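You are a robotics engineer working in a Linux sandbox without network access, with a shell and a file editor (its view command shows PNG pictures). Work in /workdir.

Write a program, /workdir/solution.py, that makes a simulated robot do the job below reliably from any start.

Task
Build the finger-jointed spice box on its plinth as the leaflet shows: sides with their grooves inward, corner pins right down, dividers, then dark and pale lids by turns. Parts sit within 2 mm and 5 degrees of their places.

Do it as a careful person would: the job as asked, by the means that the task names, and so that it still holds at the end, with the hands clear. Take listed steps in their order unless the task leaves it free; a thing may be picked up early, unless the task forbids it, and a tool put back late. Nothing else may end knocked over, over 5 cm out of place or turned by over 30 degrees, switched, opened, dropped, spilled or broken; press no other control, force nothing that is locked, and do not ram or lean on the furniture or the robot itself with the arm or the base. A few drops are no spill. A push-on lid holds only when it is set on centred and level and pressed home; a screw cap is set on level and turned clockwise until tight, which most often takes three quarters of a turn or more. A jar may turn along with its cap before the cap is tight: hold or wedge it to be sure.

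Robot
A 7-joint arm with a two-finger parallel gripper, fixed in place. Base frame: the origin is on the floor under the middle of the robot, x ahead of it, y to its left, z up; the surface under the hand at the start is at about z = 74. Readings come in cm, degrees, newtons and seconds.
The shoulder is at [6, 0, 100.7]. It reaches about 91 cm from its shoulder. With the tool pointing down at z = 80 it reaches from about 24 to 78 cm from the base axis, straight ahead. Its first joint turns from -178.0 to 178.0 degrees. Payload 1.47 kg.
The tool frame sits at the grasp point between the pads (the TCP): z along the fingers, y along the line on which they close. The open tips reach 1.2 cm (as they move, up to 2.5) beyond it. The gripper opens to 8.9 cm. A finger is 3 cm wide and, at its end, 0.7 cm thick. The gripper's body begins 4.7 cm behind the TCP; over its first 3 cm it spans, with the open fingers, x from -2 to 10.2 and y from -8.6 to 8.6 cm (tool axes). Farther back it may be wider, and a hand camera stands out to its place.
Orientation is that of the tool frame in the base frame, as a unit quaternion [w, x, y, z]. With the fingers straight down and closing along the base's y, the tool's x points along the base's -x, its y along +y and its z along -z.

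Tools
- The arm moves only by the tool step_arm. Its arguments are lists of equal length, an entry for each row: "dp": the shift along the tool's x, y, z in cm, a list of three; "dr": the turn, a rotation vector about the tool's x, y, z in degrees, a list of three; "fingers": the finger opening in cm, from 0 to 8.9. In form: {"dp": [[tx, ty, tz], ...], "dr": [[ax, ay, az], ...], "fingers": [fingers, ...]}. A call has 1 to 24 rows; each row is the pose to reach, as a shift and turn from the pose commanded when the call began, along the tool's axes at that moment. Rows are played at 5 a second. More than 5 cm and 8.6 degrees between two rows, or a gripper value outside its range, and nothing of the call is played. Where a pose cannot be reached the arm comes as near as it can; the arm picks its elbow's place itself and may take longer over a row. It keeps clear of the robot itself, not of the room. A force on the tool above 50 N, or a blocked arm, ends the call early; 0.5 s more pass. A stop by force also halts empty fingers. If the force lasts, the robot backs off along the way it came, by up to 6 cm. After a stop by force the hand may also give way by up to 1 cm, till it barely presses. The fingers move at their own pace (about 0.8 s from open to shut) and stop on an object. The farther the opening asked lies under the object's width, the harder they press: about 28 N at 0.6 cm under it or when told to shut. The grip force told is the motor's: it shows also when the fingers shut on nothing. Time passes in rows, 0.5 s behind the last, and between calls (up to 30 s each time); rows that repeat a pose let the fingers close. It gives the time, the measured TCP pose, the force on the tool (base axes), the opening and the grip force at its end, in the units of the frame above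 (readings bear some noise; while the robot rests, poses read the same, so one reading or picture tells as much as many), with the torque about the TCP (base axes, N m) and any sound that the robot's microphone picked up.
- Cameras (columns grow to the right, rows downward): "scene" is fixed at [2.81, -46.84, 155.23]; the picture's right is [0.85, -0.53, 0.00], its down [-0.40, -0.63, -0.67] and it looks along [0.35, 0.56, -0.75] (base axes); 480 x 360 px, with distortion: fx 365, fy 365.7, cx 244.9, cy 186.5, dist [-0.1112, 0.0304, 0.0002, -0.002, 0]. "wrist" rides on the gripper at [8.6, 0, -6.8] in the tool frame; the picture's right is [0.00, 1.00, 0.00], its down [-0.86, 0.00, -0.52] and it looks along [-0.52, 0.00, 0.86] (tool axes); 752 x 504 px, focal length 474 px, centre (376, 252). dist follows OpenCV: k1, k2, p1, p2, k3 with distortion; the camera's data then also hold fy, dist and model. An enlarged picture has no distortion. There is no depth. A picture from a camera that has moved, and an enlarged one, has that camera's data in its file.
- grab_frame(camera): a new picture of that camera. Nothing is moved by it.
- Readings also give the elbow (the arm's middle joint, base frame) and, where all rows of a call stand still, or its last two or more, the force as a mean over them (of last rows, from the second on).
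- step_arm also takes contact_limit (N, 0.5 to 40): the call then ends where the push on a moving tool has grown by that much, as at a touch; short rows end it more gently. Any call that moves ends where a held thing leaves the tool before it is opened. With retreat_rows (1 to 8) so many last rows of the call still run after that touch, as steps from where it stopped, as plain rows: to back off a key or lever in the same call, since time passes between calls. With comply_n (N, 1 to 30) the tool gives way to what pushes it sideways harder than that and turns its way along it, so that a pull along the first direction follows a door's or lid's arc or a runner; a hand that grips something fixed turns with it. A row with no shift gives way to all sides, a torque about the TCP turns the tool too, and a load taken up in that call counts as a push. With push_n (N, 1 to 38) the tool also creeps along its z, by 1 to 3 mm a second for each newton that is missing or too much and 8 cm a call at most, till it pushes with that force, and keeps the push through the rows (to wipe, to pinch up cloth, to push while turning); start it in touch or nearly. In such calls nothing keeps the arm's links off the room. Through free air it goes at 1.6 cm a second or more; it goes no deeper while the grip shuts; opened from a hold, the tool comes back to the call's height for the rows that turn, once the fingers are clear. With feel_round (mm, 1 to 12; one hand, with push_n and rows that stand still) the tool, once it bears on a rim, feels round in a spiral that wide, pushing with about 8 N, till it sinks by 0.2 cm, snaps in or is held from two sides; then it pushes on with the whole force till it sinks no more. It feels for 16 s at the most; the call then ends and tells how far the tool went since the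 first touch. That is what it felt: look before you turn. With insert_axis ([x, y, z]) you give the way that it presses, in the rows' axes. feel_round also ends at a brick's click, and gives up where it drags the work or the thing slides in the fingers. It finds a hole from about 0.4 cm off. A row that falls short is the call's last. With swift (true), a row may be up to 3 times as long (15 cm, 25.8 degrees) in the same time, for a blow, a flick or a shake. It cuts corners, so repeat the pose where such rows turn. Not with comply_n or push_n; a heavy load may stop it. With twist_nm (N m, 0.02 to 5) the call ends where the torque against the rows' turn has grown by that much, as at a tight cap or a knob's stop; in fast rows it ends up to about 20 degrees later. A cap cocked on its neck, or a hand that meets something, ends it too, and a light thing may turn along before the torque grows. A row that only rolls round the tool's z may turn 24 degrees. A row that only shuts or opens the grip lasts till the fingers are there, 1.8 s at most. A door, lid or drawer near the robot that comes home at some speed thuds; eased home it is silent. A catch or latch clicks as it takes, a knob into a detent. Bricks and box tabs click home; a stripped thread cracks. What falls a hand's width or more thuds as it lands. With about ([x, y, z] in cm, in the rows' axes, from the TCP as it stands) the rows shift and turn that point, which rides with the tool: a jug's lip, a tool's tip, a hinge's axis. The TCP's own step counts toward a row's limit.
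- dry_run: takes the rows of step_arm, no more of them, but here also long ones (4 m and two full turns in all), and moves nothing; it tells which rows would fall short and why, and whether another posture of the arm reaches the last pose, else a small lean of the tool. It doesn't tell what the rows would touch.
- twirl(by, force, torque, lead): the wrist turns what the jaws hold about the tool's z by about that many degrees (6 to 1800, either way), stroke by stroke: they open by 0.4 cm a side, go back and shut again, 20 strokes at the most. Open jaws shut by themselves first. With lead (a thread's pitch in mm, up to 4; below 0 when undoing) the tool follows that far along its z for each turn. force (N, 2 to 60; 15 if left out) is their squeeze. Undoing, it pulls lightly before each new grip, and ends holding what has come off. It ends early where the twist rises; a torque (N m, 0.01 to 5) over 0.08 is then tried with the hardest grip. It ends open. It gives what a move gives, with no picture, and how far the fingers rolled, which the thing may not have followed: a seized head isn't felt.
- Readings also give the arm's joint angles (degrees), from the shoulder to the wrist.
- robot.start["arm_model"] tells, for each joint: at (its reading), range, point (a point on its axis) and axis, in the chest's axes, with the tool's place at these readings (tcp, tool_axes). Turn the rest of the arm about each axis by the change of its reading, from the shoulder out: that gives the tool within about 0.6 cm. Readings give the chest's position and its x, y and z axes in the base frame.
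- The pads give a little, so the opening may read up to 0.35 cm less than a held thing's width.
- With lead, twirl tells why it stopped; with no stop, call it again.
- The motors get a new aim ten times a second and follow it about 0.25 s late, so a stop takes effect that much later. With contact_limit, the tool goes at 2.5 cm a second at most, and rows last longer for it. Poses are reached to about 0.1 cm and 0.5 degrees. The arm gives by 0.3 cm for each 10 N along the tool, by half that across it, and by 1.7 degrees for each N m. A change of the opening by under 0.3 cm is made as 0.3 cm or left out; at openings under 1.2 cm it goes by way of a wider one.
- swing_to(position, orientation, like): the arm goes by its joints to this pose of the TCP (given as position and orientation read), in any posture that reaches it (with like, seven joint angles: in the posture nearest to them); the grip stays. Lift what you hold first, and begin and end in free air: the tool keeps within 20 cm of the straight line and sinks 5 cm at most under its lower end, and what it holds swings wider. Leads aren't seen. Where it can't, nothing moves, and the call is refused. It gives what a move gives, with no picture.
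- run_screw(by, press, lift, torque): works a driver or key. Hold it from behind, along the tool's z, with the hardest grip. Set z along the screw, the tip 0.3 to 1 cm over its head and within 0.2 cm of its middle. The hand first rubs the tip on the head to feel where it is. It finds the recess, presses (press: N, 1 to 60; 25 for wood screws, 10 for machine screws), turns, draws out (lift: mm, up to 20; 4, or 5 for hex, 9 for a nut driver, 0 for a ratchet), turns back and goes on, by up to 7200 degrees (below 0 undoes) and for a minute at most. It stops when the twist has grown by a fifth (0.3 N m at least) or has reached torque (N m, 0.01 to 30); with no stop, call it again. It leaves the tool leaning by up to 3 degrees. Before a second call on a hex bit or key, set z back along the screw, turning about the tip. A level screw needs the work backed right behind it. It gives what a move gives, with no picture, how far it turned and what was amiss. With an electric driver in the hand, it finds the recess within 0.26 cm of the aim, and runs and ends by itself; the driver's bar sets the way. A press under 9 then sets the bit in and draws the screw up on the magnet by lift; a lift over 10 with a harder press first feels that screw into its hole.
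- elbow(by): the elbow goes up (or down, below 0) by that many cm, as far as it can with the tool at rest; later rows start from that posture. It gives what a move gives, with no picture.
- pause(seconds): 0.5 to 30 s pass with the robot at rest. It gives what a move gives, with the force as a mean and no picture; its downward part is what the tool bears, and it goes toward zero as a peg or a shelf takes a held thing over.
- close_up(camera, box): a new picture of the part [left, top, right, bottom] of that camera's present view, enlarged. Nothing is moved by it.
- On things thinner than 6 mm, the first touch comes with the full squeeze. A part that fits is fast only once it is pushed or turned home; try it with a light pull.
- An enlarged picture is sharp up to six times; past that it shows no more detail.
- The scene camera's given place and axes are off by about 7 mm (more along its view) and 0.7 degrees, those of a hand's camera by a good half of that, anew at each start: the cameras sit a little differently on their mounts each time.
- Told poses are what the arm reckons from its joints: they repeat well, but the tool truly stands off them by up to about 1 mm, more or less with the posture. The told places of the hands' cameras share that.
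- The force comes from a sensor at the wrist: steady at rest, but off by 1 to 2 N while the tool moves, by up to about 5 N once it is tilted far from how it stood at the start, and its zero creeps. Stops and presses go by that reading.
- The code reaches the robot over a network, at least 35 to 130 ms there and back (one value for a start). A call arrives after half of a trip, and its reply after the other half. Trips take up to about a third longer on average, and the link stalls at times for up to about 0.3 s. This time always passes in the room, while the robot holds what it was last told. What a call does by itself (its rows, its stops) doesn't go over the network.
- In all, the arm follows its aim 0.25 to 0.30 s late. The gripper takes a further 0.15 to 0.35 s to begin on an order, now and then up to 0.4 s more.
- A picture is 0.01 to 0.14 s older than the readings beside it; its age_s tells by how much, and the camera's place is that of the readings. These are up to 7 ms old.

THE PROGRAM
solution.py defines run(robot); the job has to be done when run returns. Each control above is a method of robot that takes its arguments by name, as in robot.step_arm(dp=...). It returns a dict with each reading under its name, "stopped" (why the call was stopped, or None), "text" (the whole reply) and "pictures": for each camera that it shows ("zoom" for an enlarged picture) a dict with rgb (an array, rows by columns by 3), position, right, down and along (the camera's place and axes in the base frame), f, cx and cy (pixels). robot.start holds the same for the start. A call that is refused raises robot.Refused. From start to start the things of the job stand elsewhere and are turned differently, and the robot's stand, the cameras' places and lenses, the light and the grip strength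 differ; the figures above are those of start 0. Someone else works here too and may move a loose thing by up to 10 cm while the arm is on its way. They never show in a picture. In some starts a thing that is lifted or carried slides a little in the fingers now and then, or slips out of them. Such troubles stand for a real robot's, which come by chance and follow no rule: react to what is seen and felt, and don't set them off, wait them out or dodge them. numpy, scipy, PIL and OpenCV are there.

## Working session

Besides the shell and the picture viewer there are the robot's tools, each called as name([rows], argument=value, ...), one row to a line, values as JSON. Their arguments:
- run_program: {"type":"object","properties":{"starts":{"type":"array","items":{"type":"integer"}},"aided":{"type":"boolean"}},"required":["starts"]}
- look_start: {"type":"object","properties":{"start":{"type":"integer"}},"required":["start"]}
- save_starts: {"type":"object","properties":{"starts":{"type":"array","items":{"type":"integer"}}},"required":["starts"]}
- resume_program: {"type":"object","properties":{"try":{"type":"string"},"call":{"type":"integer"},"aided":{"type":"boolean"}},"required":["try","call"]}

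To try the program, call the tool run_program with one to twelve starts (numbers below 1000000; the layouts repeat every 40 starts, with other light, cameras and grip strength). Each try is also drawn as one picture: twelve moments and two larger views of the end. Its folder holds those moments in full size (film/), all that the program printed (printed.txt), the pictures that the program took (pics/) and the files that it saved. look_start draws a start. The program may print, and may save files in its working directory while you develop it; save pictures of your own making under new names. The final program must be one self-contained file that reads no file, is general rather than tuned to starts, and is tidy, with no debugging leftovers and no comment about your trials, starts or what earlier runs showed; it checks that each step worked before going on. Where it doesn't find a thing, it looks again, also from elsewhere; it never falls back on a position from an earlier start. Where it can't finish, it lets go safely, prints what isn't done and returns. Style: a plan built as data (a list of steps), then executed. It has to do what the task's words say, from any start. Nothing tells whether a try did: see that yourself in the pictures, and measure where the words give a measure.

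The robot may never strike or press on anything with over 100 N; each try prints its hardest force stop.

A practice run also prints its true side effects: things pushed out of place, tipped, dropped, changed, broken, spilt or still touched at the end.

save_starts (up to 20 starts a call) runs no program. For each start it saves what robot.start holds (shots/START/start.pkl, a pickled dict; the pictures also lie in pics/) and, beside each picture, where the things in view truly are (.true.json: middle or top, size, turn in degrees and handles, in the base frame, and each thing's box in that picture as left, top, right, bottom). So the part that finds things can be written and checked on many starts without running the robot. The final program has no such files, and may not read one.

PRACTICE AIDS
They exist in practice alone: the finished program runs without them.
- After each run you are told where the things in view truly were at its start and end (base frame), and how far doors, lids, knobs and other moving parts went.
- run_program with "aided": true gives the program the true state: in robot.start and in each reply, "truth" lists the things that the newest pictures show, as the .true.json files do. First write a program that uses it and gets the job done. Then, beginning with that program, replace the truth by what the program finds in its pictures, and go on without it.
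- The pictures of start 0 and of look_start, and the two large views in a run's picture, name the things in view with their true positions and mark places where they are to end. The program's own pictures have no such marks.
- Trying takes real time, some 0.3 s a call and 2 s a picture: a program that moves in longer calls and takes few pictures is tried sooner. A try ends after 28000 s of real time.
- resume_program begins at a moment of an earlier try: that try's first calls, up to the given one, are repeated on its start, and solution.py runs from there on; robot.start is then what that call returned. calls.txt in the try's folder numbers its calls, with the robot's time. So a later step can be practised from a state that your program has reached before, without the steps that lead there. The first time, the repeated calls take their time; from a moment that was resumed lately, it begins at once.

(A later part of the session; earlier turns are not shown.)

```bash
cd /workdir && cat src/f_grasp.py src/g_survey.py
```

```text
# ---------------------------------------------------------------- grasps

FINGER = 3.0                # how wide a finger is
PAD = np.mgrid[-1.5:1.5:31j, 0:1, -3:0:31j].reshape(3, -1).T        # points on a pad, from the middle of its end
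PLAY = 1.2                  # how much wider than a part the fingers open
STAND_OFF = 4.0             # how far from a grasp the last look is taken
HOPELESS = 100.0            # the cost of what cannot be done


@cache
def hand_points(width):
    """Points on the hand's body and on its fingers, in the tool's frame."""
    blocks = ((4.0, 13.0 + width / 2, (-7.7, -2.5)), (7.6, 11.0, (-15.0, -5.5)), ((-6.5, -3.8), 5.0, (-13.0, -7.5)),
              ((6.8, 10.6), 4.0, (-9.0, -4.7)), (11.0, 11.0, (-30.0, -15.0)))
    fingers = hand_shape(width).boxes[:4]
    tips = np.vstack([surface(box, 0.2) for box in fingers[:2]])
    return (np.vstack([surface(block(*ranges), 2.5) for ranges in blocks]),
            np.vstack([surface(box, 0.7) for box in fingers] + [tips[tips[:, 2] == tips[:, 2].max()]]))


@dataclass
class Grasp:
    pose: Pose              # the tool, in the part's frame
    width: float
    cost: float

    def effort(self, pose, obstacles, lift=12.0):
        """How awkward this grasp is on a part at that pose: for tilt, reach, the last joint and room."""
        tool = pose @ self.pose
        tilt, roll = math.degrees(math.acos(-tool.R[2, 2] * 0.9999)), abs(math.degrees(math.asin(tool.R[2, 1] * 0.9999)))
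        joint = 180 - abs(bearing(tool) - 180)
        if tilt > 66 or roll > 48 or joint < 10:
            return HOPELESS
        raised = tool.shifted(lift * UP)
        reach = min(spare_reach(tool), spare_reach(raised))
        if reach < 0.5:
            return HOPELESS
        body, fingers = hand_points(self.width + PLAY)
        room = min(clearance(np.vstack([tool(body), raised(body)]), obstacles), 2.5 + 12 * clearance(tool(fingers) + 0.1 * UP, obstacles))
        if room < 0.3:
            return HOPELESS
        return (5 * max(3 - reach, 0) + max(60 - joint, 0) ** 2 / 150 + (180 - joint) / 200
                + 3 * max(2.5 - room, 0) ** 2 + (tilt / 30) ** 2 + (roll / 15) ** 2)


@dataclass
class Ridge:
    """A stretch of a part that the fingers can straddle. Its frame has x along it and z out of the part."""
    frame: Pose
    width: float            # between the pads
    depth: float            # how far down over it the fingers go
    half: float = 0.0       # how far along it they may sit

    def grasps(self, shape, leans, turns, shares):
        for lean, yaw, shift in itertools.product(leans, turns, {self.half * share for share in shares}):
            axes = pointing(yaw, lean)
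            pad = (PAD + finger_tip(self.width) * UP) @ axes.T
            level = pad[:, 2].min() + self.depth
            x, y, _ = pad[pad[:, 2] < level].mean(0)
            pose = self.frame @ Pose((shift - x, -y, -level), axes)
            if clearance(pose(hand_points(self.width)[0]), [Body("part", Pose(), shape)]) > 0:
                yield Grasp(pose, self.width, abs(lean) / 10 + abs(shift) / 1.5 + 3 * (self.depth < 1))


def board_ridges(length, thickness, height):
    """A board's top edge and foot edge, and its two faces."""
    def frame(roll, out):
        return Pose(UP * height / 2, turn((roll, 0, 0))) @ Pose(UP * out)

    half, depths = length / 2 - 2.5, {thickness - 0.04, min(thickness - 0.04, 0.75)}
    return ([Ridge(frame(roll, height / 2), thickness, 2.4, half) for roll in (0, 180)]
            + [Ridge(frame(roll, thickness / 2), height, depth, half) for roll in (90, -90) for depth in depths])


@dataclass
class Handling:
    """How a kind of part is held and put in."""
    ridges: list            # it is put in by the first one
    turns: tuple            # the ways that the hand may stand to that one
    twins: list             # the turns about its middle that leave it looking the same
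    entry: float            # how far over its seat it may first touch
    guides: tuple = ()      # the kinds of part that its two ends are lined up with
    touch: float = 3.5      # the force that tells that it has missed the way in
    probes: int = 1         # in how many steps it enters; that force is read at rest after each
    home: float = 1.3       # from this far over its seat it is let go and pressed home
    lowest: float = -1.2    # how far the fingers may take it
    pressed: float = -0.8   # how far they may press it; a load on a lid would wedge the sides apart
    freedom: tuple = ()     # what the camera can tell of how it lies in the fingers
    slips: tuple = tuple(Pose(-drop * UP) for drop in np.arange(0.2, 1.7, 0.1))     # how it may have moved in them


def side_handling(length, guides):
    return Handling(board_ridges(length - 2 * JOINT_DEPTH, WALL, HEIGHT), (0, 180), [(0, 0, 0)], HEIGHT, guides,
                    freedom=(0.04, 0.05, 0.04, 0.05, 0.2, 0.1))


def divider_handling(length, height, guides, **depths):
    return Handling(board_ridges(length, PLY, height), (0, 180), HALF_TURN, HEIGHT - FLOOR, guides, 1.2, 7, **depths)


LONG, SHORT = ("long side",), ("short side",)
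HALF_TURN = [(0, 0, 0), (0, 0, 180)]
PIN_RIDGES = [Ridge(Pose(UP * PIN_LENGTH), 1.1, 1.3), Ridge(Pose((0.55, 0, 7.7), turn((0, 90, 0))), 1.1, 1.02),
              Ridge(Pose((SHANK, 0, 3.3), turn((0, 90, 0))), 2 * SHANK, 0.55, 1.8)]
PIN = Handling(PIN_RIDGES, (0,), [(0, 0, a) for a in range(0, 360, 30)], PIN_LENGTH - PIN_HEAD, LONG + SHORT, 12.0, lowest=0.15,
               freedom=(0, 0, 0.04, 0, 0, 0), slips=tuple(Pose(rise * UP) for rise in np.arange(-0.6, 3.3, 0.15)))
LID_RIDGES = [Ridge(Pose(UP * KNOB_TOP), 2 * KNOB, 1.65), Ridge(Pose(R=turn((180, 0, 0))), 5.4, 1.4, 3.0)]
LID = Handling(LID_RIDGES, tuple(range(0, 360, 15)), HALF_TURN, LID_TOP, 2 * LONG, home=0.35, lowest=0.1, pressed=0.1,
               freedom=(0.04, 0.05, 0.04, 0.05, 0.2, 3))
HANDLING = {
    "long side": side_handling(LENGTH, ()),
    "short side": side_handling(WIDTH, 2 * LONG),
    "pin": PIN,
    "long divider": divider_handling(22.1, 4.7, 2 * SHORT),
    "cross divider": divider_handling(11.0, 5.5, 2 * LONG, home=2.1, lowest=1.85),
    "dark lid": LID,
    "pale lid": LID,
}


@dataclass
class Move:
    cost: float
    part: Body
    pose: Pose              # the part's pose, or the twin of it that the grasp is meant for
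    grasp: Grasp
    goal: Pose              # a seat in the plinth's frame if the move is final, else a rest
    final: bool


def twins(kind, pose):
    return [pose @ Pose(R=turn(twin)).about(SHAPES[kind].middle) for twin in HANDLING[kind].twins]


@cache
def seating_grasps(kind):
    handling = HANDLING[kind]
    return list(handling.ridges[0].grasps(SHAPES[kind], range(0, -51, -10), handling.turns, (0, -0.32, 0.32, -0.64, 0.64)))


@cache
def all_grasps(kind):
    return [grasp for ridge in HANDLING[kind].ridges
            for grasp in ridge.grasps(SHAPES[kind], range(-60, 61, 15), (0, 180), (-1, -1 / 3, 1 / 3, 1))]      # clear of slots and grooves


def laid_flat(kind, stand):
    """The poses in which a board can lie on a rack, to be taken from another direction."""
    shape = SHAPES[kind]
    middle = UP * (stand.shape.corners[:, 2].max() + shape.size[1] / 2)
    return [stand.pose @ Pose(middle, turn((0, 0, yaw)) @ turn((roll, 0, 0))) @ Pose(-shape.middle)
            for yaw in range(0, 360, 45) for roll in (90, -90)]


def on_end(kind, stand):
    """The poses in which a part can stand on one end in a slot, to be taken by another face."""
    shape, poses = SHAPES[kind], []
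    roll, middle = (90, (0, 0, LID_TOP / 2)) if kind.endswith("lid") else (0, shape.middle)
    spare = (stand.shape.size[0] - 2.2) / 2 - 3.5
    for end, yaw, x in itertools.product((-90, 90), (0, 180), (-spare, 0, spare)):
        axes = turn((0, 0, yaw)) @ turn((0, end, 0)) @ turn((roll, 0, 0))
        poses.append(stand.pose @ Pose((x, 0, shape.size[0] / 2), axes) @ Pose(-np.array(middle)))
    return poses


# ---------------------------------------------------------------- the plan

@dataclass(eq=False)
class Step:
    name: str
    kind: str
    seat: Pose              # in the plinth's frame: x to the robot's left, y toward the robot
    method: str             # the method of Builder that puts the part there
    squared: bool = False   # whether the sides have to stand square before it


PLAN = [
    Step("far long side", "long side", Pose.flat(0, -CORNER[1], 0, 0), "slide_in"),
    Step("near long side", "long side", Pose.flat(0, CORNER[1], 0, 180), "slide_in"),
    Step("left short side", "short side", Pose.flat(CORNER[0], 0, 0, 90), "slide_in"),
    Step("right short side", "short side", Pose.flat(-CORNER[0], 0, 0, -90), "slide_in"),
    *(Step(f"corner pin {n}", "pin", Pose.flat(x, y, HEIGHT + PIN_HEAD - PIN_LENGTH), "lower_in", squared=True)
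      for n, (x, y) in enumerate(CORNERS, 1)),
    Step("long divider", "long divider", Pose.flat(0, 0, FLOOR), "lower_in"),
    *(Step(f"cross divider {n}", "cross divider", Pose.flat(x, 0, FLOOR, 90), "lower_in")
      for n, x in enumerate((0.0, BAY, -BAY), 1)),
    *(Step(f"{kind} on bay {n}", kind, Pose.flat((2.5 - n) * BAY, 0, HEIGHT - LID_PLUG, 90), "lower_in")
      for n, kind in enumerate(("dark lid", "pale lid") * 2, 1)),
]


# ---------------------------------------------------------------- knowing where things are

OVERVIEW, CLOSE = 48.0, 30.0        # how far off the camera is to search and to measure
HEADROOM = 2.0                      # how high things are carried over others
SEARCH_PLACES = [(34, 0), (-28, 4), (-28, -12), (-20, 12), (34, 8), (-38, -18), (0, 4), (24, -10), (-42, 4), (44, -4)]


class Survey:
    """What is known of the workplace, and the looking that keeps it true."""

    def __init__(self, robot):
        self.arm = Arm(robot)
        self.bench = 74.0
        self.plinth = None                  # its riders are the parts in the box
        self.home = self.datum = None       # the plinth's pose, and what that reads as from straight above
        self.fixtures = [Body("robot", Pose(SHOULDER))]
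        self.stands = {kind: [] for kind in HANDLING}
        self.loose = []                     # the parts that are waiting, where they were seen
        self.lost = []                      # the parts that have to be found again, where they are likeliest
        self.part = self.hold = None        # the part in hand, and its pose in the tool's frame

    @property
    def scene(self):
        stands = [stand for each in self.stands.values() for stand in each if stand.kind != "mat"]
        return [self.plinth] + self.plinth.riders + self.fixtures + stands + self.loose

    def obstacles(self, but=None):
        return [body for body in self.scene if body is not but] + [Body("bench", Pose(self.bench * UP))]

    # ------------------------------------------------------------ moving about

    def raised(self, tool):
        """The tool's pose, lifted till the hand and what it holds are over all parts."""
        tops = [body.pose(body.shape.corners)[:, 2].max() for body in self.loose + self.lost + self.plinth.riders]
        points = np.vstack(hand_points(WIDE_OPEN / 2) + ((self.hold(self.part.shape.corners),) if self.part else ()))
        lift = max(tops + [self.bench + 9.5]) + HEADROOM - tool(points)[:, 2].min()
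        return within_reach(tool.shifted(UP * max(lift, 0)), 0.5)

    def rise(self):
        pose = self.raised(self.arm.aim)
        if pose.p[2] > self.arm.aim.p[2] + 0.1:
            self.arm.move(pose, stride=3.0)

    def travel(self, goal):
        """Goes to the nearest free pose over goal, passing in front of the leaflet."""
        def in_front(pose):
            return [pose.shifted(-self.home.R[:, 1] * y) for y in [self.home.inv(pose.p)[1]] if y < -2]

        def go():
            self.rise()
            end = self.raised(goal)
            self.arm.play([self.raised(pose) for pose in self.arm.route([*in_front(self.arm.aim), *in_front(end), end], 4.2)])

        try:
            go()
        except OutOfReach:
            self.unwind()
            go()

    def unwind(self):
        """Draws the hand up and in, and swings the arm back into its usual posture."""
        arm = self.arm
        log("  UNWIND", arm.state["joint angles"])  #D
        with suppress(OutOfReach):
            arm.move(arm.aim.shifted(8 * (UP + unit(SHOULDER - arm.aim.p))))
        upright = Pose(arm.aim.p, pointing(heading(SHOULDER - arm.aim.p)))
        arm.swing(within_reach(self.raised(upright).shifted(6 * UP), 3))

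    def viewpoint(self, at, distance, yaw, lean=PLUMB):
        """The tool pose from which the camera looks at a point."""
        seat, axes = self.arm.seat, pointing(yaw, lean)
        return Pose(at - axes @ (seat.p + distance * seat.R[:, 2]), axes)

    def overview(self, at, yaw):
        arm = self.arm
        arm.opening = WIDE_OPEN
        with suppress(OutOfReach):
            arm.move(within_reach(arm.aim.shifted(UP * max(self.bench + OVERVIEW - 11 - arm.aim.p[2], 0)), 2))
        arm.swing(within_reach(self.viewpoint((at[0], at[1], self.bench), OVERVIEW, yaw), 3))
        return arm.look()

    def view_from_above(self):
        """A view of the box that is always taken in the same posture."""
        pose = self.viewpoint(self.home((0, 2.8, HEIGHT)), 25, self.home.yaw + 90)
        self.arm.opening = WIDE_OPEN
        self.travel(pose)
        self.arm.swing(pose)
        return self.arm.look()

    def views_around(self, at):
        """Three views of a point, from directions that are as far apart as the room allows."""
        poses = [self.viewpoint(at, CLOSE, yaw, lean) for yaw in range(0, 360, 20) for lean in (0, -15, -45, -60)]
        hand, obstacles = Grasp(Pose(), WIDE_OPEN - PLAY, 0), self.obstacles()
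        costs = np.array([hand.effort(pose, obstacles, 0) for pose in poses])
        ways, chosen = np.array([pose.R @ self.arm.seat.R[:, 2] for pose in poses]), [-UP]
        views = []
        for _ in range(3):
            best = np.argmax(np.linalg.norm(ways[:, None] - chosen, axis=2).min(1) - costs / 40)
            if costs[best] < HOPELESS:
                chosen.append(ways[best])
                with suppress(OutOfReach):
                    self.travel(poses[best])
                    self.arm.swing(self.arm.aim)
                views.append(self.arm.look())
        return views

    # ------------------------------------------------------------ the plinth and the leaflet

    def find_plinth(self):
        self.arm.look()
        for azimuth in (35, 0, 70, -35, 105, -70):
            view = self.overview(SHOULDER + turn((0, 0, azimuth)) @ (46, 0, 0), azimuth + 180)
            for hint in spot(view, self.bench + LEDGE, LOOKS["plinth"][0].patches, np.arange(0, 180, 6), 1):
                view = self.overview(hint.p, heading(SHOULDER - hint.p))
                for plinth in sightings("plinth", view, self.bench, [], 1):
                    plinth.pose = plinth.pose @ Pose.flat(0, 0, 0, 180 * (plinth.pose.inv(SHOULDER)[1] < 0))
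                    self.plinth = plinth
                    return view
        raise Trouble("the plinth is nowhere to be seen")

    def find_leaflet(self):
        plinth = self.plinth.pose
        for aside in (0, 12, -12):
            view = self.overview(plinth((aside, -12, 0)), plinth.yaw + 90)
            for pose in spot(view, self.bench, LEAFLET_FOOT, plinth.yaw + np.arange(-24, 25, 2), 1):
                self.fixtures[1:] = [Body("leaflet", pose)]
                return view
        raise Trouble("the leaflet is nowhere to be seen")

    def calibrate(self):
        """Measures the plinth from all round, and with it how the camera truly sits on the hand."""
        for farther in (0, 3, 6):
            self.arm.mount.pose = Pose()
            views = [self.find_plinth(), self.find_leaflet()]
            plinth = self.plinth.pose
            for yaw, lean, distance in ((90, PLUMB, 26), (0, 0, 26), (180, 0, 26), (180, PLUMB, 26), (90, -5, 24)):
                self.arm.move(within_reach(self.viewpoint(plinth.p, distance + farther, plinth.yaw + yaw, lean), 0.5))
                views.append(self.arm.look())
            support = fit_mount(self.arm.mount, self.plinth, views)
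            log("calibrated", ps(self.plinth.pose), ps(self.arm.mount.pose), support)  #D
            if support > 0.8:
                break
        else:
            raise Trouble("the plinth could not be measured")
        self.home, self.bench = self.plinth.pose, self.plinth.pose.p[2] - LEDGE
        fit({self.plinth: (0.2, 0.2, 0.2, 0, 0, 0.3)}, [self.view_from_above()], (), (5, 3, 2, 2))
        self.datum = self.plinth.pose

    # ------------------------------------------------------------ the parts

    def wanted(self):
        """How many parts of each kind are yet to be found."""
        return Counter(step.kind for step in PLAN) - Counter(body.kind for body in self.loose + self.plinth.riders)

    def search(self, kinds):
        """Looks over the bench till all parts of these kinds are found: first as they stand, then in any attitude."""
        for thorough, (x, y) in itertools.product((False, True), SEARCH_PLACES):
            if not any(self.wanted()[kind] for kind in kinds):
                break
            view = self.overview(self.home((x, y, 0)), self.home.yaw + 90)
            keep(view, "search", [], self.scene)  #D
            for kind, count in self.wanted().items():
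                if thorough:
                    self.examine(kind, view, view.camera.p)
                    continue
                for part in sightings(kind, view, self.bench, self.scene, count):
                    if kind.endswith("side"):
                        face_grooves(part, view)
                    self.loose.append(part)
                    self.stands[kind].append(part.stand)
                    log("found", part.kind, part.pose.p, round(part.pose.yaw, 1))  #D

    def find_again(self, part):
        """Looks for a part round the place where it was last. It is forgotten if it is not there."""
        for aside in ((0, 0, 0), (8, 8, 0), (-8, 8, 0)):
            at = part.middle + self.home.R @ aside
            if self.examine(part.kind, self.overview(at, heading(SHOULDER - at)), part.middle, part.pose):
                break
        self.lost.remove(part)

    def examine(self, kind, top, near, likely=None):
        """Looks all round the patches of a part's colour in the view top, till one proves to be the part."""
        shape = SHAPES[kind]
        material, least = shape.box_material[0], 0.3 if kind == "pin" else 2.0
        clue = Clues(top, material, self.scene)
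        lines = list(zip(clue.patches(self.bench, least), clue.patches(self.bench + 9, least)))
        lines = sorted(lines, key=lambda line: np.linalg.norm(line[0] - near))[:2]
        if likely:
            lines.insert(bool(lines and np.linalg.norm((lines[0][0] - near)[:2]) < 12), (near - 2 * UP, near + 6 * UP))
        for low, high in lines:
            at = 0.75 * low + 0.25 * high
            views = [top] + self.views_around(at + UP * max(near[2] - at[2], 0) * bool(likely))
            keep_all(views, "examine", kind, (low, high), likely, self)  #D
            part = identify(kind, views, self.scene, Body("bench", Pose(self.bench * UP)), (low, high), likely)
            if part:
                log("found again", kind, ps(part.pose))  #D
                self.loose.append(part)
                return True
        return False

    def sight(self, part, views, reaches):
        """Measures a loose part anew. Returns whether it is still there."""
        support, pose = refit(part, Pose(part.middle), (0.3, 0.3, 0.1, 0.3, 0.3, 1), views, self.scene, reaches)
        log("  sight", round(support, 2), *pose.offset_from(part.pose))  #D
        if support > PROOF.get(part.kind, 0.65):
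            part.pose = pose
        keep(views[-1], "sight", [part], self.scene)  #D
        return part.pose is pose

    def lose(self, part):
        for group in (self.loose, self.plinth.riders):
            if part in group:
                group.remove(part)
        self.lost.append(part)
```

```bash
cd /workdir && cat src/h_job.py
```

```text
# ---------------------------------------------------------------- doing it

NUDGES = [(0, 0, 0), (0, 0.09, 0), (0, -0.09, 0), (0.15, 0, 0), (-0.15, 0, 0), (0, 0, 0.6), (0, 0, -0.6), (0, 0, 0)]
SLACK = 0.12                # how far a side may stand out from its seat in the end
EASE = 0.04                 # the sides stand this far out, till the pins draw them in
REGRIP = 6.0                # the cost of putting a part down to take it anew
RUN_UP = 0.5                # how far behind a part a push begins
UNDER_HEAD = surface(block(0.4, 0.4, 0.0), 0.2) + (PIN_LENGTH - PIN_HEAD) * UP      # where a pin covers its bore
PATIENCE = 12               # how many troubles a step may bring


class Builder(Survey):
    def __init__(self, robot):
        super().__init__(robot)
        self.placed = {}                    # the part of each step that is done
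        self.grasp = self.origin = None     # how the part in hand is held, and where it was taken
        self.tried = []                     # the tool poses that this step has gone for

    # ------------------------------------------------------------ choosing

    def efforts(self, part, pose, grasps):
        """For each grasp, its effort on a part at this pose, and the twin of the pose at which that is least."""
        obstacles, poses = self.obstacles(part), twins(part.kind, pose)
        table = np.array([[grasp.effort(twin, obstacles) + 4 * sum(map((twin @ grasp.pose).is_near, self.tried))
                           for grasp in grasps] for twin in poses])
        return table.min(0), [poses[k] for k in table.argmin(0)]

    def free_stands(self, kind):
        return [stand for stand in self.stands[kind] if all(stand is not part.stand for part in self.loose)]

    def upright_rests(self, kind):
        return [stand.pose @ Pose.flat(0, 0, 0, yaw) for stand in self.free_stands(kind) for yaw in (0, 180)]

    def rests(self, part):
        """The poses in which a part can be put down: upright in a stand, on end in a slot, or flat on the rack."""
        kind, poses = part.kind, self.upright_rests(part.kind)
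        racks = sorted(self.stands["long side"] + self.stands["short side"], key=lambda stand: math.dist(stand.pose.p, SHOULDER))[1:3]
        if kind.endswith("lid"):
            poses += [pose for rack in racks for pose in on_end(kind, rack)]
        elif kind != "pin":
            poses += [pose for slot in self.free_stands(kind) for pose in on_end(kind, slot)]
            poses += [pose for rack in racks for pose in laid_flat(kind, rack) if self.room_for(part, pose) > 0]
        return poses

    def room_for(self, part, pose):
        """How far a part at that pose would be from the other things, once it is just off the ground."""
        return clearance(pose(surface(part.shape.corners[[0, -1]], 0.4)) + 0.3 * UP, self.obstacles(part))

    def choose(self, step):
        """The next move for a step. A part that has strayed comes first, if it can be taken."""
        parts = [part for part in self.loose if part.kind == step.kind]
        if not parts:
            raise Trouble(f"no {step.kind} is to be seen")
        best = min((self.easiest(part, step) for part in parts),
                   key=lambda move: (move.cost >= HOPELESS, bool(move.part.stand), move.cost))
        log("choice", round(best.cost, 1), best.final, ps(best.pose), "grasp", ps(best.grasp.pose), best.grasp.width, "goal", ps(best.goal))  #D
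        return best

    def easiest(self, part, step):
        """The easiest move of this part: to its seat, or to a rest on the way there."""
        grasps, lift = seating_grasps(step.kind), max(HANDLING[step.kind].lowest, 0) * UP
        seating, seats = self.efforts(part, (self.home @ step.seat).shifted(lift), grasps)
        seating += [grasp.cost for grasp in grasps]
        costs, poses = self.efforts(part, part.pose, grasps)
        k = np.argmin(costs + seating)
        direct = Move(costs[k] + seating[k], part, poses[k], grasps[k], self.home.inv @ seats[k].shifted(-lift), True)
        if part.stand or direct.cost < 2 * REGRIP:
            return direct
        return min(direct, self.detour(part, seating), key=lambda move: move.cost)

    def detour(self, part, seating):
        """The first move of the easiest way by rests to a grasp that can seat the part."""
        rests, grasps = self.rests(part), all_grasps(part.kind)
        costs, poses = zip(*(self.efforts(part, pose, grasps) for pose in [part.pose] + rests))
        hops = np.array(costs)[:, None] + np.array(costs[1:]) + [grasp.cost + REGRIP for grasp in grasps]
        left = np.array([(self.efforts(part, rest, seating_grasps(part.kind))[0] + seating).min() for rest in rests])
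        for _ in range(2):
            left = np.minimum(left, (hops[1:].min(2) + left).min(1))
        total = hops[0] + left[:, None]
        rest, k = np.unravel_index(total.argmin(), total.shape)
        return Move(total[rest, k], part, poses[0][k], grasps[k], poses[1 + rest][k], False)

    # ------------------------------------------------------------ picking up and putting down

    def take(self, part, grasp):
        """Closes the fingers on a part, looking at it twice on the way."""
        arm, back = self.arm, Pose(-STAND_OFF * UP)
        arm.opening = grasp.width + 3.0
        self.travel(part.pose @ grasp.pose @ back @ Pose((-4, 0, 0)))
        arm.swing(arm.aim)
        views = [arm.look()]
        self.sight(part, views, (14, 8, 5, 3, 2))
        arm.opening = grasp.width + PLAY
        arm.move(self.raised(part.pose @ grasp.pose @ back), part.pose @ grasp.pose @ back)
        if not self.sight(part, views + [arm.look()], (4, 3, 2)) and part.stand:
            self.lose(part)
            raise Trouble(f"the {part.kind} has been moved")
        arm.move(part.pose @ grasp.pose @ back)
        if part.stand:
            part.stand.pose = part.pose
        self.lose(part)
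        if arm.feel(part.pose @ grasp.pose, 0.5, 4.0) and math.dist(arm.aim.p, part.pose(grasp.pose.p)) > 0.3:
            raise Trouble(f"the fingers met something at the {part.kind}")
        arm.grip(0.0)
        log("  gripped", arm.width, arm.state["grip_force"], arm.force)  #D
        if abs(arm.width - grasp.width) > 0.3:
            raise Trouble(f"the fingers missed the {part.kind}")
        view = arm.look()
        keep(view, "gripped", [part], self.scene)  #D
        shift, tilt = view.tool.offset_from(part.pose @ grasp.pose)
        self.hold = (grasp.pose @ Pose(shift * (1, 0, 1), turn(tilt * (0, 1, 0)))).inv       # the pads square it up
        self.part, self.grasp, self.origin, part.stand = self.lost.pop(), grasp, part.pose, None

    def let_go(self):
        """Opens the fingers and draws them back. The part counts as lost till it has been checked."""
        arm, part = self.arm, self.part
        part.pose, self.part = arm.tool @ self.hold, None
        self.lose(part)
        arm.grip(self.grasp.width + PLAY)
        arm.move(arm.aim @ Pose(-STAND_OFF * UP), stride=1.5)

    def put_down(self, pose):
        """Lowers the part till it rests, feeling for the mouth of its stand. Returns whether it went in."""
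        arm, lift = self.arm, 3.5
        across = pose.R[:, self.part.shape.size.argmin()] * (1, 1, 0)
        self.travel(pose @ self.hold.inv)
        for aside in (0, 0.1, -0.1, 0.2, -0.2, 0.3, -0.3, 0.4, -0.4, 0.55, -0.55):
            tool = (pose @ self.hold.inv).shifted(aside * across)
            arm.move(tool.shifted((lift + 0.4) * UP))
            arm.feel(tool.shifted(-0.8 * UP), 0.12, 2.5)
            lift = arm.tool.p[2] - tool.p[2]
            log("  put down", aside, lift, arm.force, arm.width)  #D
            if lift < 0.9:
                return True
        return False

    def put_back(self):
        """Frees the hand of a part that could not be put in, upright in a stand if it can."""
        def effort(pose):
            return self.grasp.effort(pose, self.obstacles()) + 5 * (pose is self.origin)

        self.put_down(min(self.upright_rests(self.part.kind) + [self.origin], key=effort))
        self.let_go()

    def pushers(self, part, way):
        """Poses of the shut fingers, in a part's frame, with their edges just behind it."""
        corners = part.pose(part.shape.corners)
        ahead = (corners - part.middle) @ way
        x, y, _ = part.middle + (ahead.min() - FINGER / 2 - RUN_UP) * way
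        behind = part.pose.inv @ Pose.flat(x, y, corners[np.argsort(ahead)[:4], 2].mean() + 0.45, heading(way))
        return list(Ridge(behind, 0.0, 0.5).grasps(part.shape, range(-45, 46, 15), (0, 180), (0,)))

    def push_efforts(self, part, pose, pushers):
        obstacles = self.obstacles(part)
        return np.array([pusher.cost + pusher.effort(pose, obstacles, 6.0) + 15 * sum(map((part.pose @ pusher.pose).is_near, self.tried))
                         for pusher in pushers])

    def uprighting_pushes(self, part):
        """A board that leans on a rack stands up against it when its foot is pushed in. Yields cost, pusher and shift."""
        slope = part.pose.R[:, 2] * np.sign(part.pose.R[2, 2])
        if part.kind.endswith(("side", "divider")) and 0.2 < slope[2] < 0.98:
            way = unit(slope * (1, 1, 0))
            pushers = self.pushers(part, way)
            for cost, pusher in zip(self.push_efforts(part, part.pose, pushers), pushers):
                yield cost, pusher, way * (RUN_UP + RACK_TOP * (slope @ way) / slope[2])

    def sliding_pushes(self, part):
        """The pushes along or across a part that keep it among the other things. Yields cost, pusher and shift."""
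        things = [body.pose(body.shape.corners) for body in self.scene if body not in self.fixtures]
        spread, room = self.home.inv(np.vstack(things)), min(self.room_for(part, part.pose), 0) - 0.05
        ways = [unit(sign * axis * (1, 1, 0)) for axis in part.pose.R.T if abs(axis[2]) < 0.72 for sign in (1, -1)]
        for way, veer in itertools.product(ways, (0, 25, -25)):
            pushers, worst = self.pushers(part, way), 0
            for far in np.arange(0, 15.1, 1.5):
                shift = far * turn((0, 0, veer)) @ way
                there, middle = part.pose.shifted(shift), self.home.inv(part.middle + shift)
                worst = np.maximum(worst, self.push_efforts(part, there, pushers))
                if worst.min() >= HOPELESS or self.room_for(part, there) < room or ((middle < spread.min(0)) | (middle > spread.max(0))).any():
                    break
                if far > 2:
                    then = min(self.efforts(part, there, all_grasps(part.kind))[0].min(), 40)
                    yield worst.min() + far + abs(veer) / 5 + then, pushers[worst.argmin()], shift + 2 * RUN_UP * way

    def shove(self, part):
        """Pushes a part that cannot be taken as it lies, so that there is room for the fingers."""
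        pushes = [] if part.stand else [*self.uprighting_pushes(part), *self.sliding_pushes(part)]
        cost, pusher, shift = min(pushes, key=lambda push: push[0], default=(HOPELESS, None, None))
        self.lose(part)
        if cost >= HOPELESS:
            raise Trouble(f"the {part.kind} cannot be taken as it lies")
        arm, tool = self.arm, part.pose @ pusher.pose
        log("  shove", cost, ps(tool), shift)  #D
        self.tried.append(tool)
        arm.opening = 0.0
        self.travel(tool)
        arm.swing(arm.aim)
        arm.move(tool.shifted(2.0 * UP))
        if arm.feel(tool.shifted(-0.3 * UP), 0.1, 2.5):
            arm.move(arm.aim.shifted(0.12 * UP))
        log("  behind", arm.tool.p - tool.p, arm.force)  #D
        arm.feel(arm.aim.shifted(shift), 0.15, 4.0)
        log("  shoved", arm.tool.p - tool.p, arm.force)  #D
        part.pose = part.pose.shifted((arm.tool.p - tool.p) * (1, 1, 0))
        arm.move(arm.aim.shifted(-unit(shift)), stride=0.2)
        self.rise()

    # ------------------------------------------------------------ putting in

    def measure_hold(self):
        """Measures the part in the fingers, which may have slid down, and the box in one picture."""
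        view, part = self.arm.look(), self.part
        part.pose, freedom = view.tool @ self.hold, HANDLING[part.kind].freedom
        if freedom:
            pads = Pose.flat(*view.tool((0, 0, 1.5)), heading(view.tool.R[:, 1]) - 90)
            firm = refit(part, pads, freedom, [view], self.scene, (6, 3, 2))
            slid = refit(part, pads, freedom, [view], self.scene, (4, 2), HANDLING[part.kind].slips)
            part.pose = (slid if slid[0] > firm[0] + 0.15 else firm)[1]
            part.pose = refit(part, pads, freedom, [view], self.scene, (5, 3, 2))[1]
            if part.kind == "pin" and self.hold.R[2, 2] < -0.92:         # else its head hides its end
                part.pose = swung(part.pose, pads, view)
            log("  hold", round(firm[0], 2), round(slid[0], 2), *part.pose.offset_from(view.tool @ self.hold))  #D
            self.hold = view.tool.inv @ part.pose
        self.plinth.put(self.home)
        fit({self.plinth: (0.08, 0.08, 0, 0, 0, 0.1)}, [view], self.scene + [part], (5, 3, 2))
        shift, tilt = self.plinth.pose.offset_from(self.home)
        log("  box", shift[:2], tilt[2])  #D
        keep(view, "hold", [part, self.plinth] + self.plinth.riders, self.scene)  #D
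        self.plinth.put(self.home @ Pose(shift / 2, turn(tilt / 2)))      # the arm and the camera err about alike

    def tool_for(self, seat, lift=0.0):
        return (self.plinth.pose @ seat @ self.hold.inv).shifted(lift * UP)

    def height_over(self, seat):
        return self.arm.tool.p[2] - self.tool_for(seat).p[2]

    def lined_up(self, kind, seat):
        """The seat, shifted and turned as far as the parts that guide its two ends stand off theirs."""
        length, offsets = SHAPES[kind].size[0], np.zeros((2, 3))
        ends = seat(np.outer((0.5, -0.5), (length, 0, 0))) * (1, 1, 0) + HEIGHT * UP
        for offset, end, name in zip(offsets, ends, HANDLING[kind].guides):
            guide = min((step for step in self.placed if step.kind == name), key=lambda step: math.dist(step.seat.p, end))
            offset += seat.R.T @ ((self.plinth.pose.inv @ self.placed[guide].pose @ guide.seat.inv)(end) - end)
        x, y, _ = offsets.mean(0)
        log("  lined up", *offsets)  #D
        return seat @ Pose.flat(x, y, 0, math.degrees((offsets[0, 1] - offsets[1, 1]) / length) * (kind != "pin"))

    def comes_down(self, place):
        """Lowers a side to the ledge, measuring it on the way. Returns whether nothing was in the way."""
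        arm = self.arm
        self.travel(self.tool_for(place))
        for lift in (HEIGHT + 1.5, 1.5):
            self.measure_hold()
            arm.move(self.tool_for(place, self.height_over(place)))
            if arm.feel(self.tool_for(place, lift), 0.5):
                return False
        self.measure_hold()
        arm.feel(self.tool_for(place, -0.5), 0.1, 3.0)
        return self.height_over(place) < 1.2

    def slide_in(self, seat):
        """Stands a side on the edge of the ledge and slides it inward, its fingers between the others'."""
        arm = self.arm
        seat = seat @ Pose((seat.inv(self.lined_up(self.part.kind, seat).p)[0], -EASE, 0))
        if self.part.distance_from(self.home @ seat) < WALL + 1:
            self.measure_hold()
            arm.feel(self.tool_for(seat, self.height_over(seat)), 0.12, 8.0)
            return
        gap = WALL + 0.22 if any(step.kind != self.part.kind for step in self.placed) else WALL / 2
        for farther in (0.0, 0.15, 0.4):
            outside = seat @ Pose((0, -gap - farther, 0))
            if self.comes_down(outside):
                break
        else:
            raise Trouble("the side met something on its way down")
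        felt = self.height_over(outside) - 0.08
        lift = felt if felt > -0.07 else 0.03           # else it has slipped off the edge, and sight has to do
        log("  ledge", felt, arm.force, "aim-tool", arm.aim.p - arm.tool.p)  #D
        arm.move(self.tool_for(outside, lift))
        arm.feel(self.tool_for(seat, lift), 0.12, 8.0)
        log("  slid", arm.force, arm.tool.p - self.tool_for(seat).p)  #D
        if np.linalg.norm(arm.tool.p - self.tool_for(seat, lift).p) > 0.3:
            arm.move(self.tool_for(outside, lift + 0.1), stride=0.4)
            raise Trouble("the side does not slide in")

    def enters(self, mouth, handling):
        """Lowers the part a little way in. Returns whether it went in freely."""
        arm, lifts = self.arm, handling.entry + np.linspace(1.2, -1.0, handling.probes + 1)
        arm.move(self.tool_for(mouth, lifts[0]))
        free = arm.force[2]
        return not any(arm.feel(self.tool_for(mouth, lift), 0.12, max(handling.touch, 3.5)) or arm.force[2] - free > handling.touch
                       for lift in lifts[1:])

    def lower_in(self, seat):
        """Enters a part where the sides truly stand, and lowers it toward the place where it belongs."""
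        arm, handling = self.arm, HANDLING[self.part.kind]
        mouth, near = self.lined_up(self.part.kind, seat), max(min(handling.entry - 1.0, 1.2), handling.lowest)
        self.travel(self.tool_for(mouth))
        for x, y, yaw in NUDGES:
            top, foot = (pose @ Pose.flat(x, y, 0, yaw) for pose in (mouth, seat))
            arm.move(self.tool_for(top, handling.entry + 1.8), stride=2.0)
            self.measure_hold()
            if self.enters(top, handling) and not arm.feel(self.tool_for(foot, near), 0.25, max(handling.touch, 8.0)):
                arm.feel(self.tool_for(foot, handling.lowest), 0.1, max(handling.touch, 3.0))
            log("  lowered", (x, y, yaw), self.height_over(seat), arm.force, arm.state["wrist_torque"], "aim-tool", arm.aim.p - arm.tool.p)  #D
            if self.height_over(seat) < handling.home:
                return
        raise Trouble(f"the {self.part.kind} does not go in")

    def pressed_home(self, part):
        """Presses on a part with the shut fingers, hard only if need be. Returns whether it is then right down."""
        arm, handling = self.arm, HANDLING[part.kind]
        tool = Pose(part.pose(part.shape.size * UP) + finger_tip(0) * UP, pointing(heading(arm.aim.R[:, 1]) - 90))
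        over = tool.shifted(UP * (max(handling.lowest, 0) + 1.3))
        arm.move(arm.aim.shifted(UP * max(over.p[2] - arm.aim.p[2], 0)), over)
        arm.grip(0.0)
        for limit in (2.5, 6.0, 14.0):
            touched = arm.feel(tool.shifted(handling.pressed * UP), 0.1, limit)
            log("  pressed", limit, touched, arm.aim.p[2] - tool.p[2], arm.tool.p[2] - tool.p[2], arm.force)  #D
            if not touched or arm.aim.p[2] - tool.p[2] < 0.12:
                break
        return -0.4 < arm.aim.p[2] - tool.p[2] < 0.2

    @property
    def sides(self):
        return {step: part for step, part in self.placed.items() if step.kind.endswith("side")}

    def inspect(self):
        """Measures where the sides truly stand. An unpinned one that is off its seat, or a pin beside its bore, is done again."""
        sides = self.sides
        if not sides:
            return
        view = self.view_from_above()
        self.plinth.put(self.datum)
        for side in reversed(sides.values()):
            side.pose = refit(side, side.pose, (0.5, 0.5, 0, 0, 0, 2), [view], self.scene, (8, 5, 3, 2))[1]
        support = fit({side: (0.1, 0.1, 0, 0, 0, 0.3) for side in sides.values()}, [view], self.scene, (3, 2))
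        log("  inspect", *[f"{(self.datum.inv(sides[s].pose.p) - s.seat.p)[:2]}{support[sides[s]]:.1f}" for s in PLAN if s in sides])  #D
        keep(view, "inspect", [self.plinth] + self.plinth.riders, self.scene)  #D
        amiss = [step for step, side in sides.items() if len(sides) == len(self.placed)
                 and (support[side] < 0.6 or side.distance_from(self.datum @ step.seat) > 0.35)]
        amiss += [step for step, part in self.placed.items() if step.kind == "pin" and not view.has("brass", part.pose(UNDER_HEAD))]
        for step in amiss:
            self.lose(self.placed.pop(step))
        if amiss:
            raise Trouble(f"the {amiss[0].name} stands off its place")

    def square_up(self):
        """Where the work has spread the sides, pushes them back, low down, with the edge of the shut fingers."""
        arm = self.arm
        for _ in range(6):
            inward = {step: (self.datum @ step.seat).inv(side.pose.p)[1] for step, side in self.sides.items()}
            step = min(inward, key=inward.get)
            if inward[step] > -SLACK:
                return
            seat = self.home @ step.seat
            place = seat((0, -(WALL + FINGER) / 2 + 0.03, 2.2 + finger_tip(0)))
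            tool = min((Pose(place, pointing(seat.yaw + yaw)) for yaw in (90, -90)), key=lambda pose: abs(bearing(pose) - 180))
            beside, arm.opening = tool.shifted(-0.8 * seat.R[:, 1]), 0.0
            self.travel(beside)
            if not arm.feel(beside, 0.5, 4.0):
                arm.feel(tool, 0.08, 6.0)
                log("  pushed", step.name, arm.tool.p - tool.p, arm.force)  #D
                arm.move(beside)
            self.rise()
            self.inspect()

    # ------------------------------------------------------------ the steps

    def advance(self, step):
        """Moves a part for this step once: to its seat, or to a rest where it can be taken better."""
        if self.part:
            self.put_back()
        if self.lost:
            while self.lost:
                self.find_again(self.lost[0])
            self.inspect()
        if step.squared:
            self.square_up()
        self.search([step.kind])
        move = self.choose(step)
        if move.cost >= HOPELESS:
            self.shove(move.part)
            return
        part, goal = move.part, self.home @ move.goal if move.final else move.goal
        part.pose = move.pose
        self.tried += [move.pose @ move.grasp.pose, goal @ move.grasp.pose]
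        self.take(part, move.grasp)
        if not move.final:
            if not self.put_down(goal):
                raise Trouble(f"the {step.kind} does not go into its stand")
            self.let_go()
            return
        getattr(self, step.method)(move.goal)
        self.let_go()
        part.pose = self.plinth.pose @ step.seat
        if step.method == "lower_in" and not self.pressed_home(part):
            raise Trouble(f"the {step.kind} is not right down")
        self.placed[step] = part
        self.plinth.riders.append(self.lost.pop())
        self.tried.clear()
        for stray in [other for other in self.loose if not other.stand]:        # it may have leant on this one
            self.lose(stray)
        self.inspect()

    def recover(self):
        """Gets clear after a trouble. A part that has left the fingers is likeliest to be right under them."""
        arm, part = self.arm, self.part
        arm.wait(1.5)
        if part and arm.width < self.grasp.width - 0.3:
            log("DROPPED", part.kind, arm.tool.p, "in box frame", self.home.inv(arm.tool.p))  #D
            pose = arm.tool @ self.hold
            part.pose, self.part = pose.shifted(UP * (self.bench + 0.4 - pose(part.shape.corners)[:, 2].min())), None
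            self.lose(part)
            del self.tried[-2:]
        elif not part and arm.opening == 0:
            arm.grip(arm.width + PLAY)
        self.rise()

    @property
    def undone(self):
        return [step for step in PLAN if step not in self.placed]

    def build(self):
        """Works through the plan, taking a step up again after a trouble."""
        moves = Counter()
        while self.undone:
            step = self.undone[0]
            log("==", step.name, self.arm.state["t"])  #D
            dump(self)  #D
            moves[step] += 1
            if moves[step] > PATIENCE:
                raise Trouble(f"{step.name}: given up")
            try:
                self.advance(step)
            except Trouble as trouble:
                print(f"{step.name}: {trouble}")
                log("TROUBLE", trouble)  #D
                with suppress(Trouble):
                    self.recover()

    def withdraw(self):
        """Frees the hand and takes it clear. A part that cannot be put back is set down where it is."""
        with suppress(Trouble):
            if self.part:
                self.put_back()
        with suppress(Trouble):
            if self.part:
                self.arm.feel(self.arm.aim.shifted(-25 * UP), 0.3, 3.0)
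                self.let_go()
            if self.plinth:
                self.rise()


def run(robot):
    builder = Builder(robot)
    try:
        builder.calibrate()
        builder.search(HANDLING)
        builder.build()
        builder.square_up()
    except Trouble as trouble:
        print(trouble)
    builder.withdraw()
    undone = ", ".join(step.name for step in builder.undone)
    print(f"not done: {undone}" if undone else "the box is built")
```

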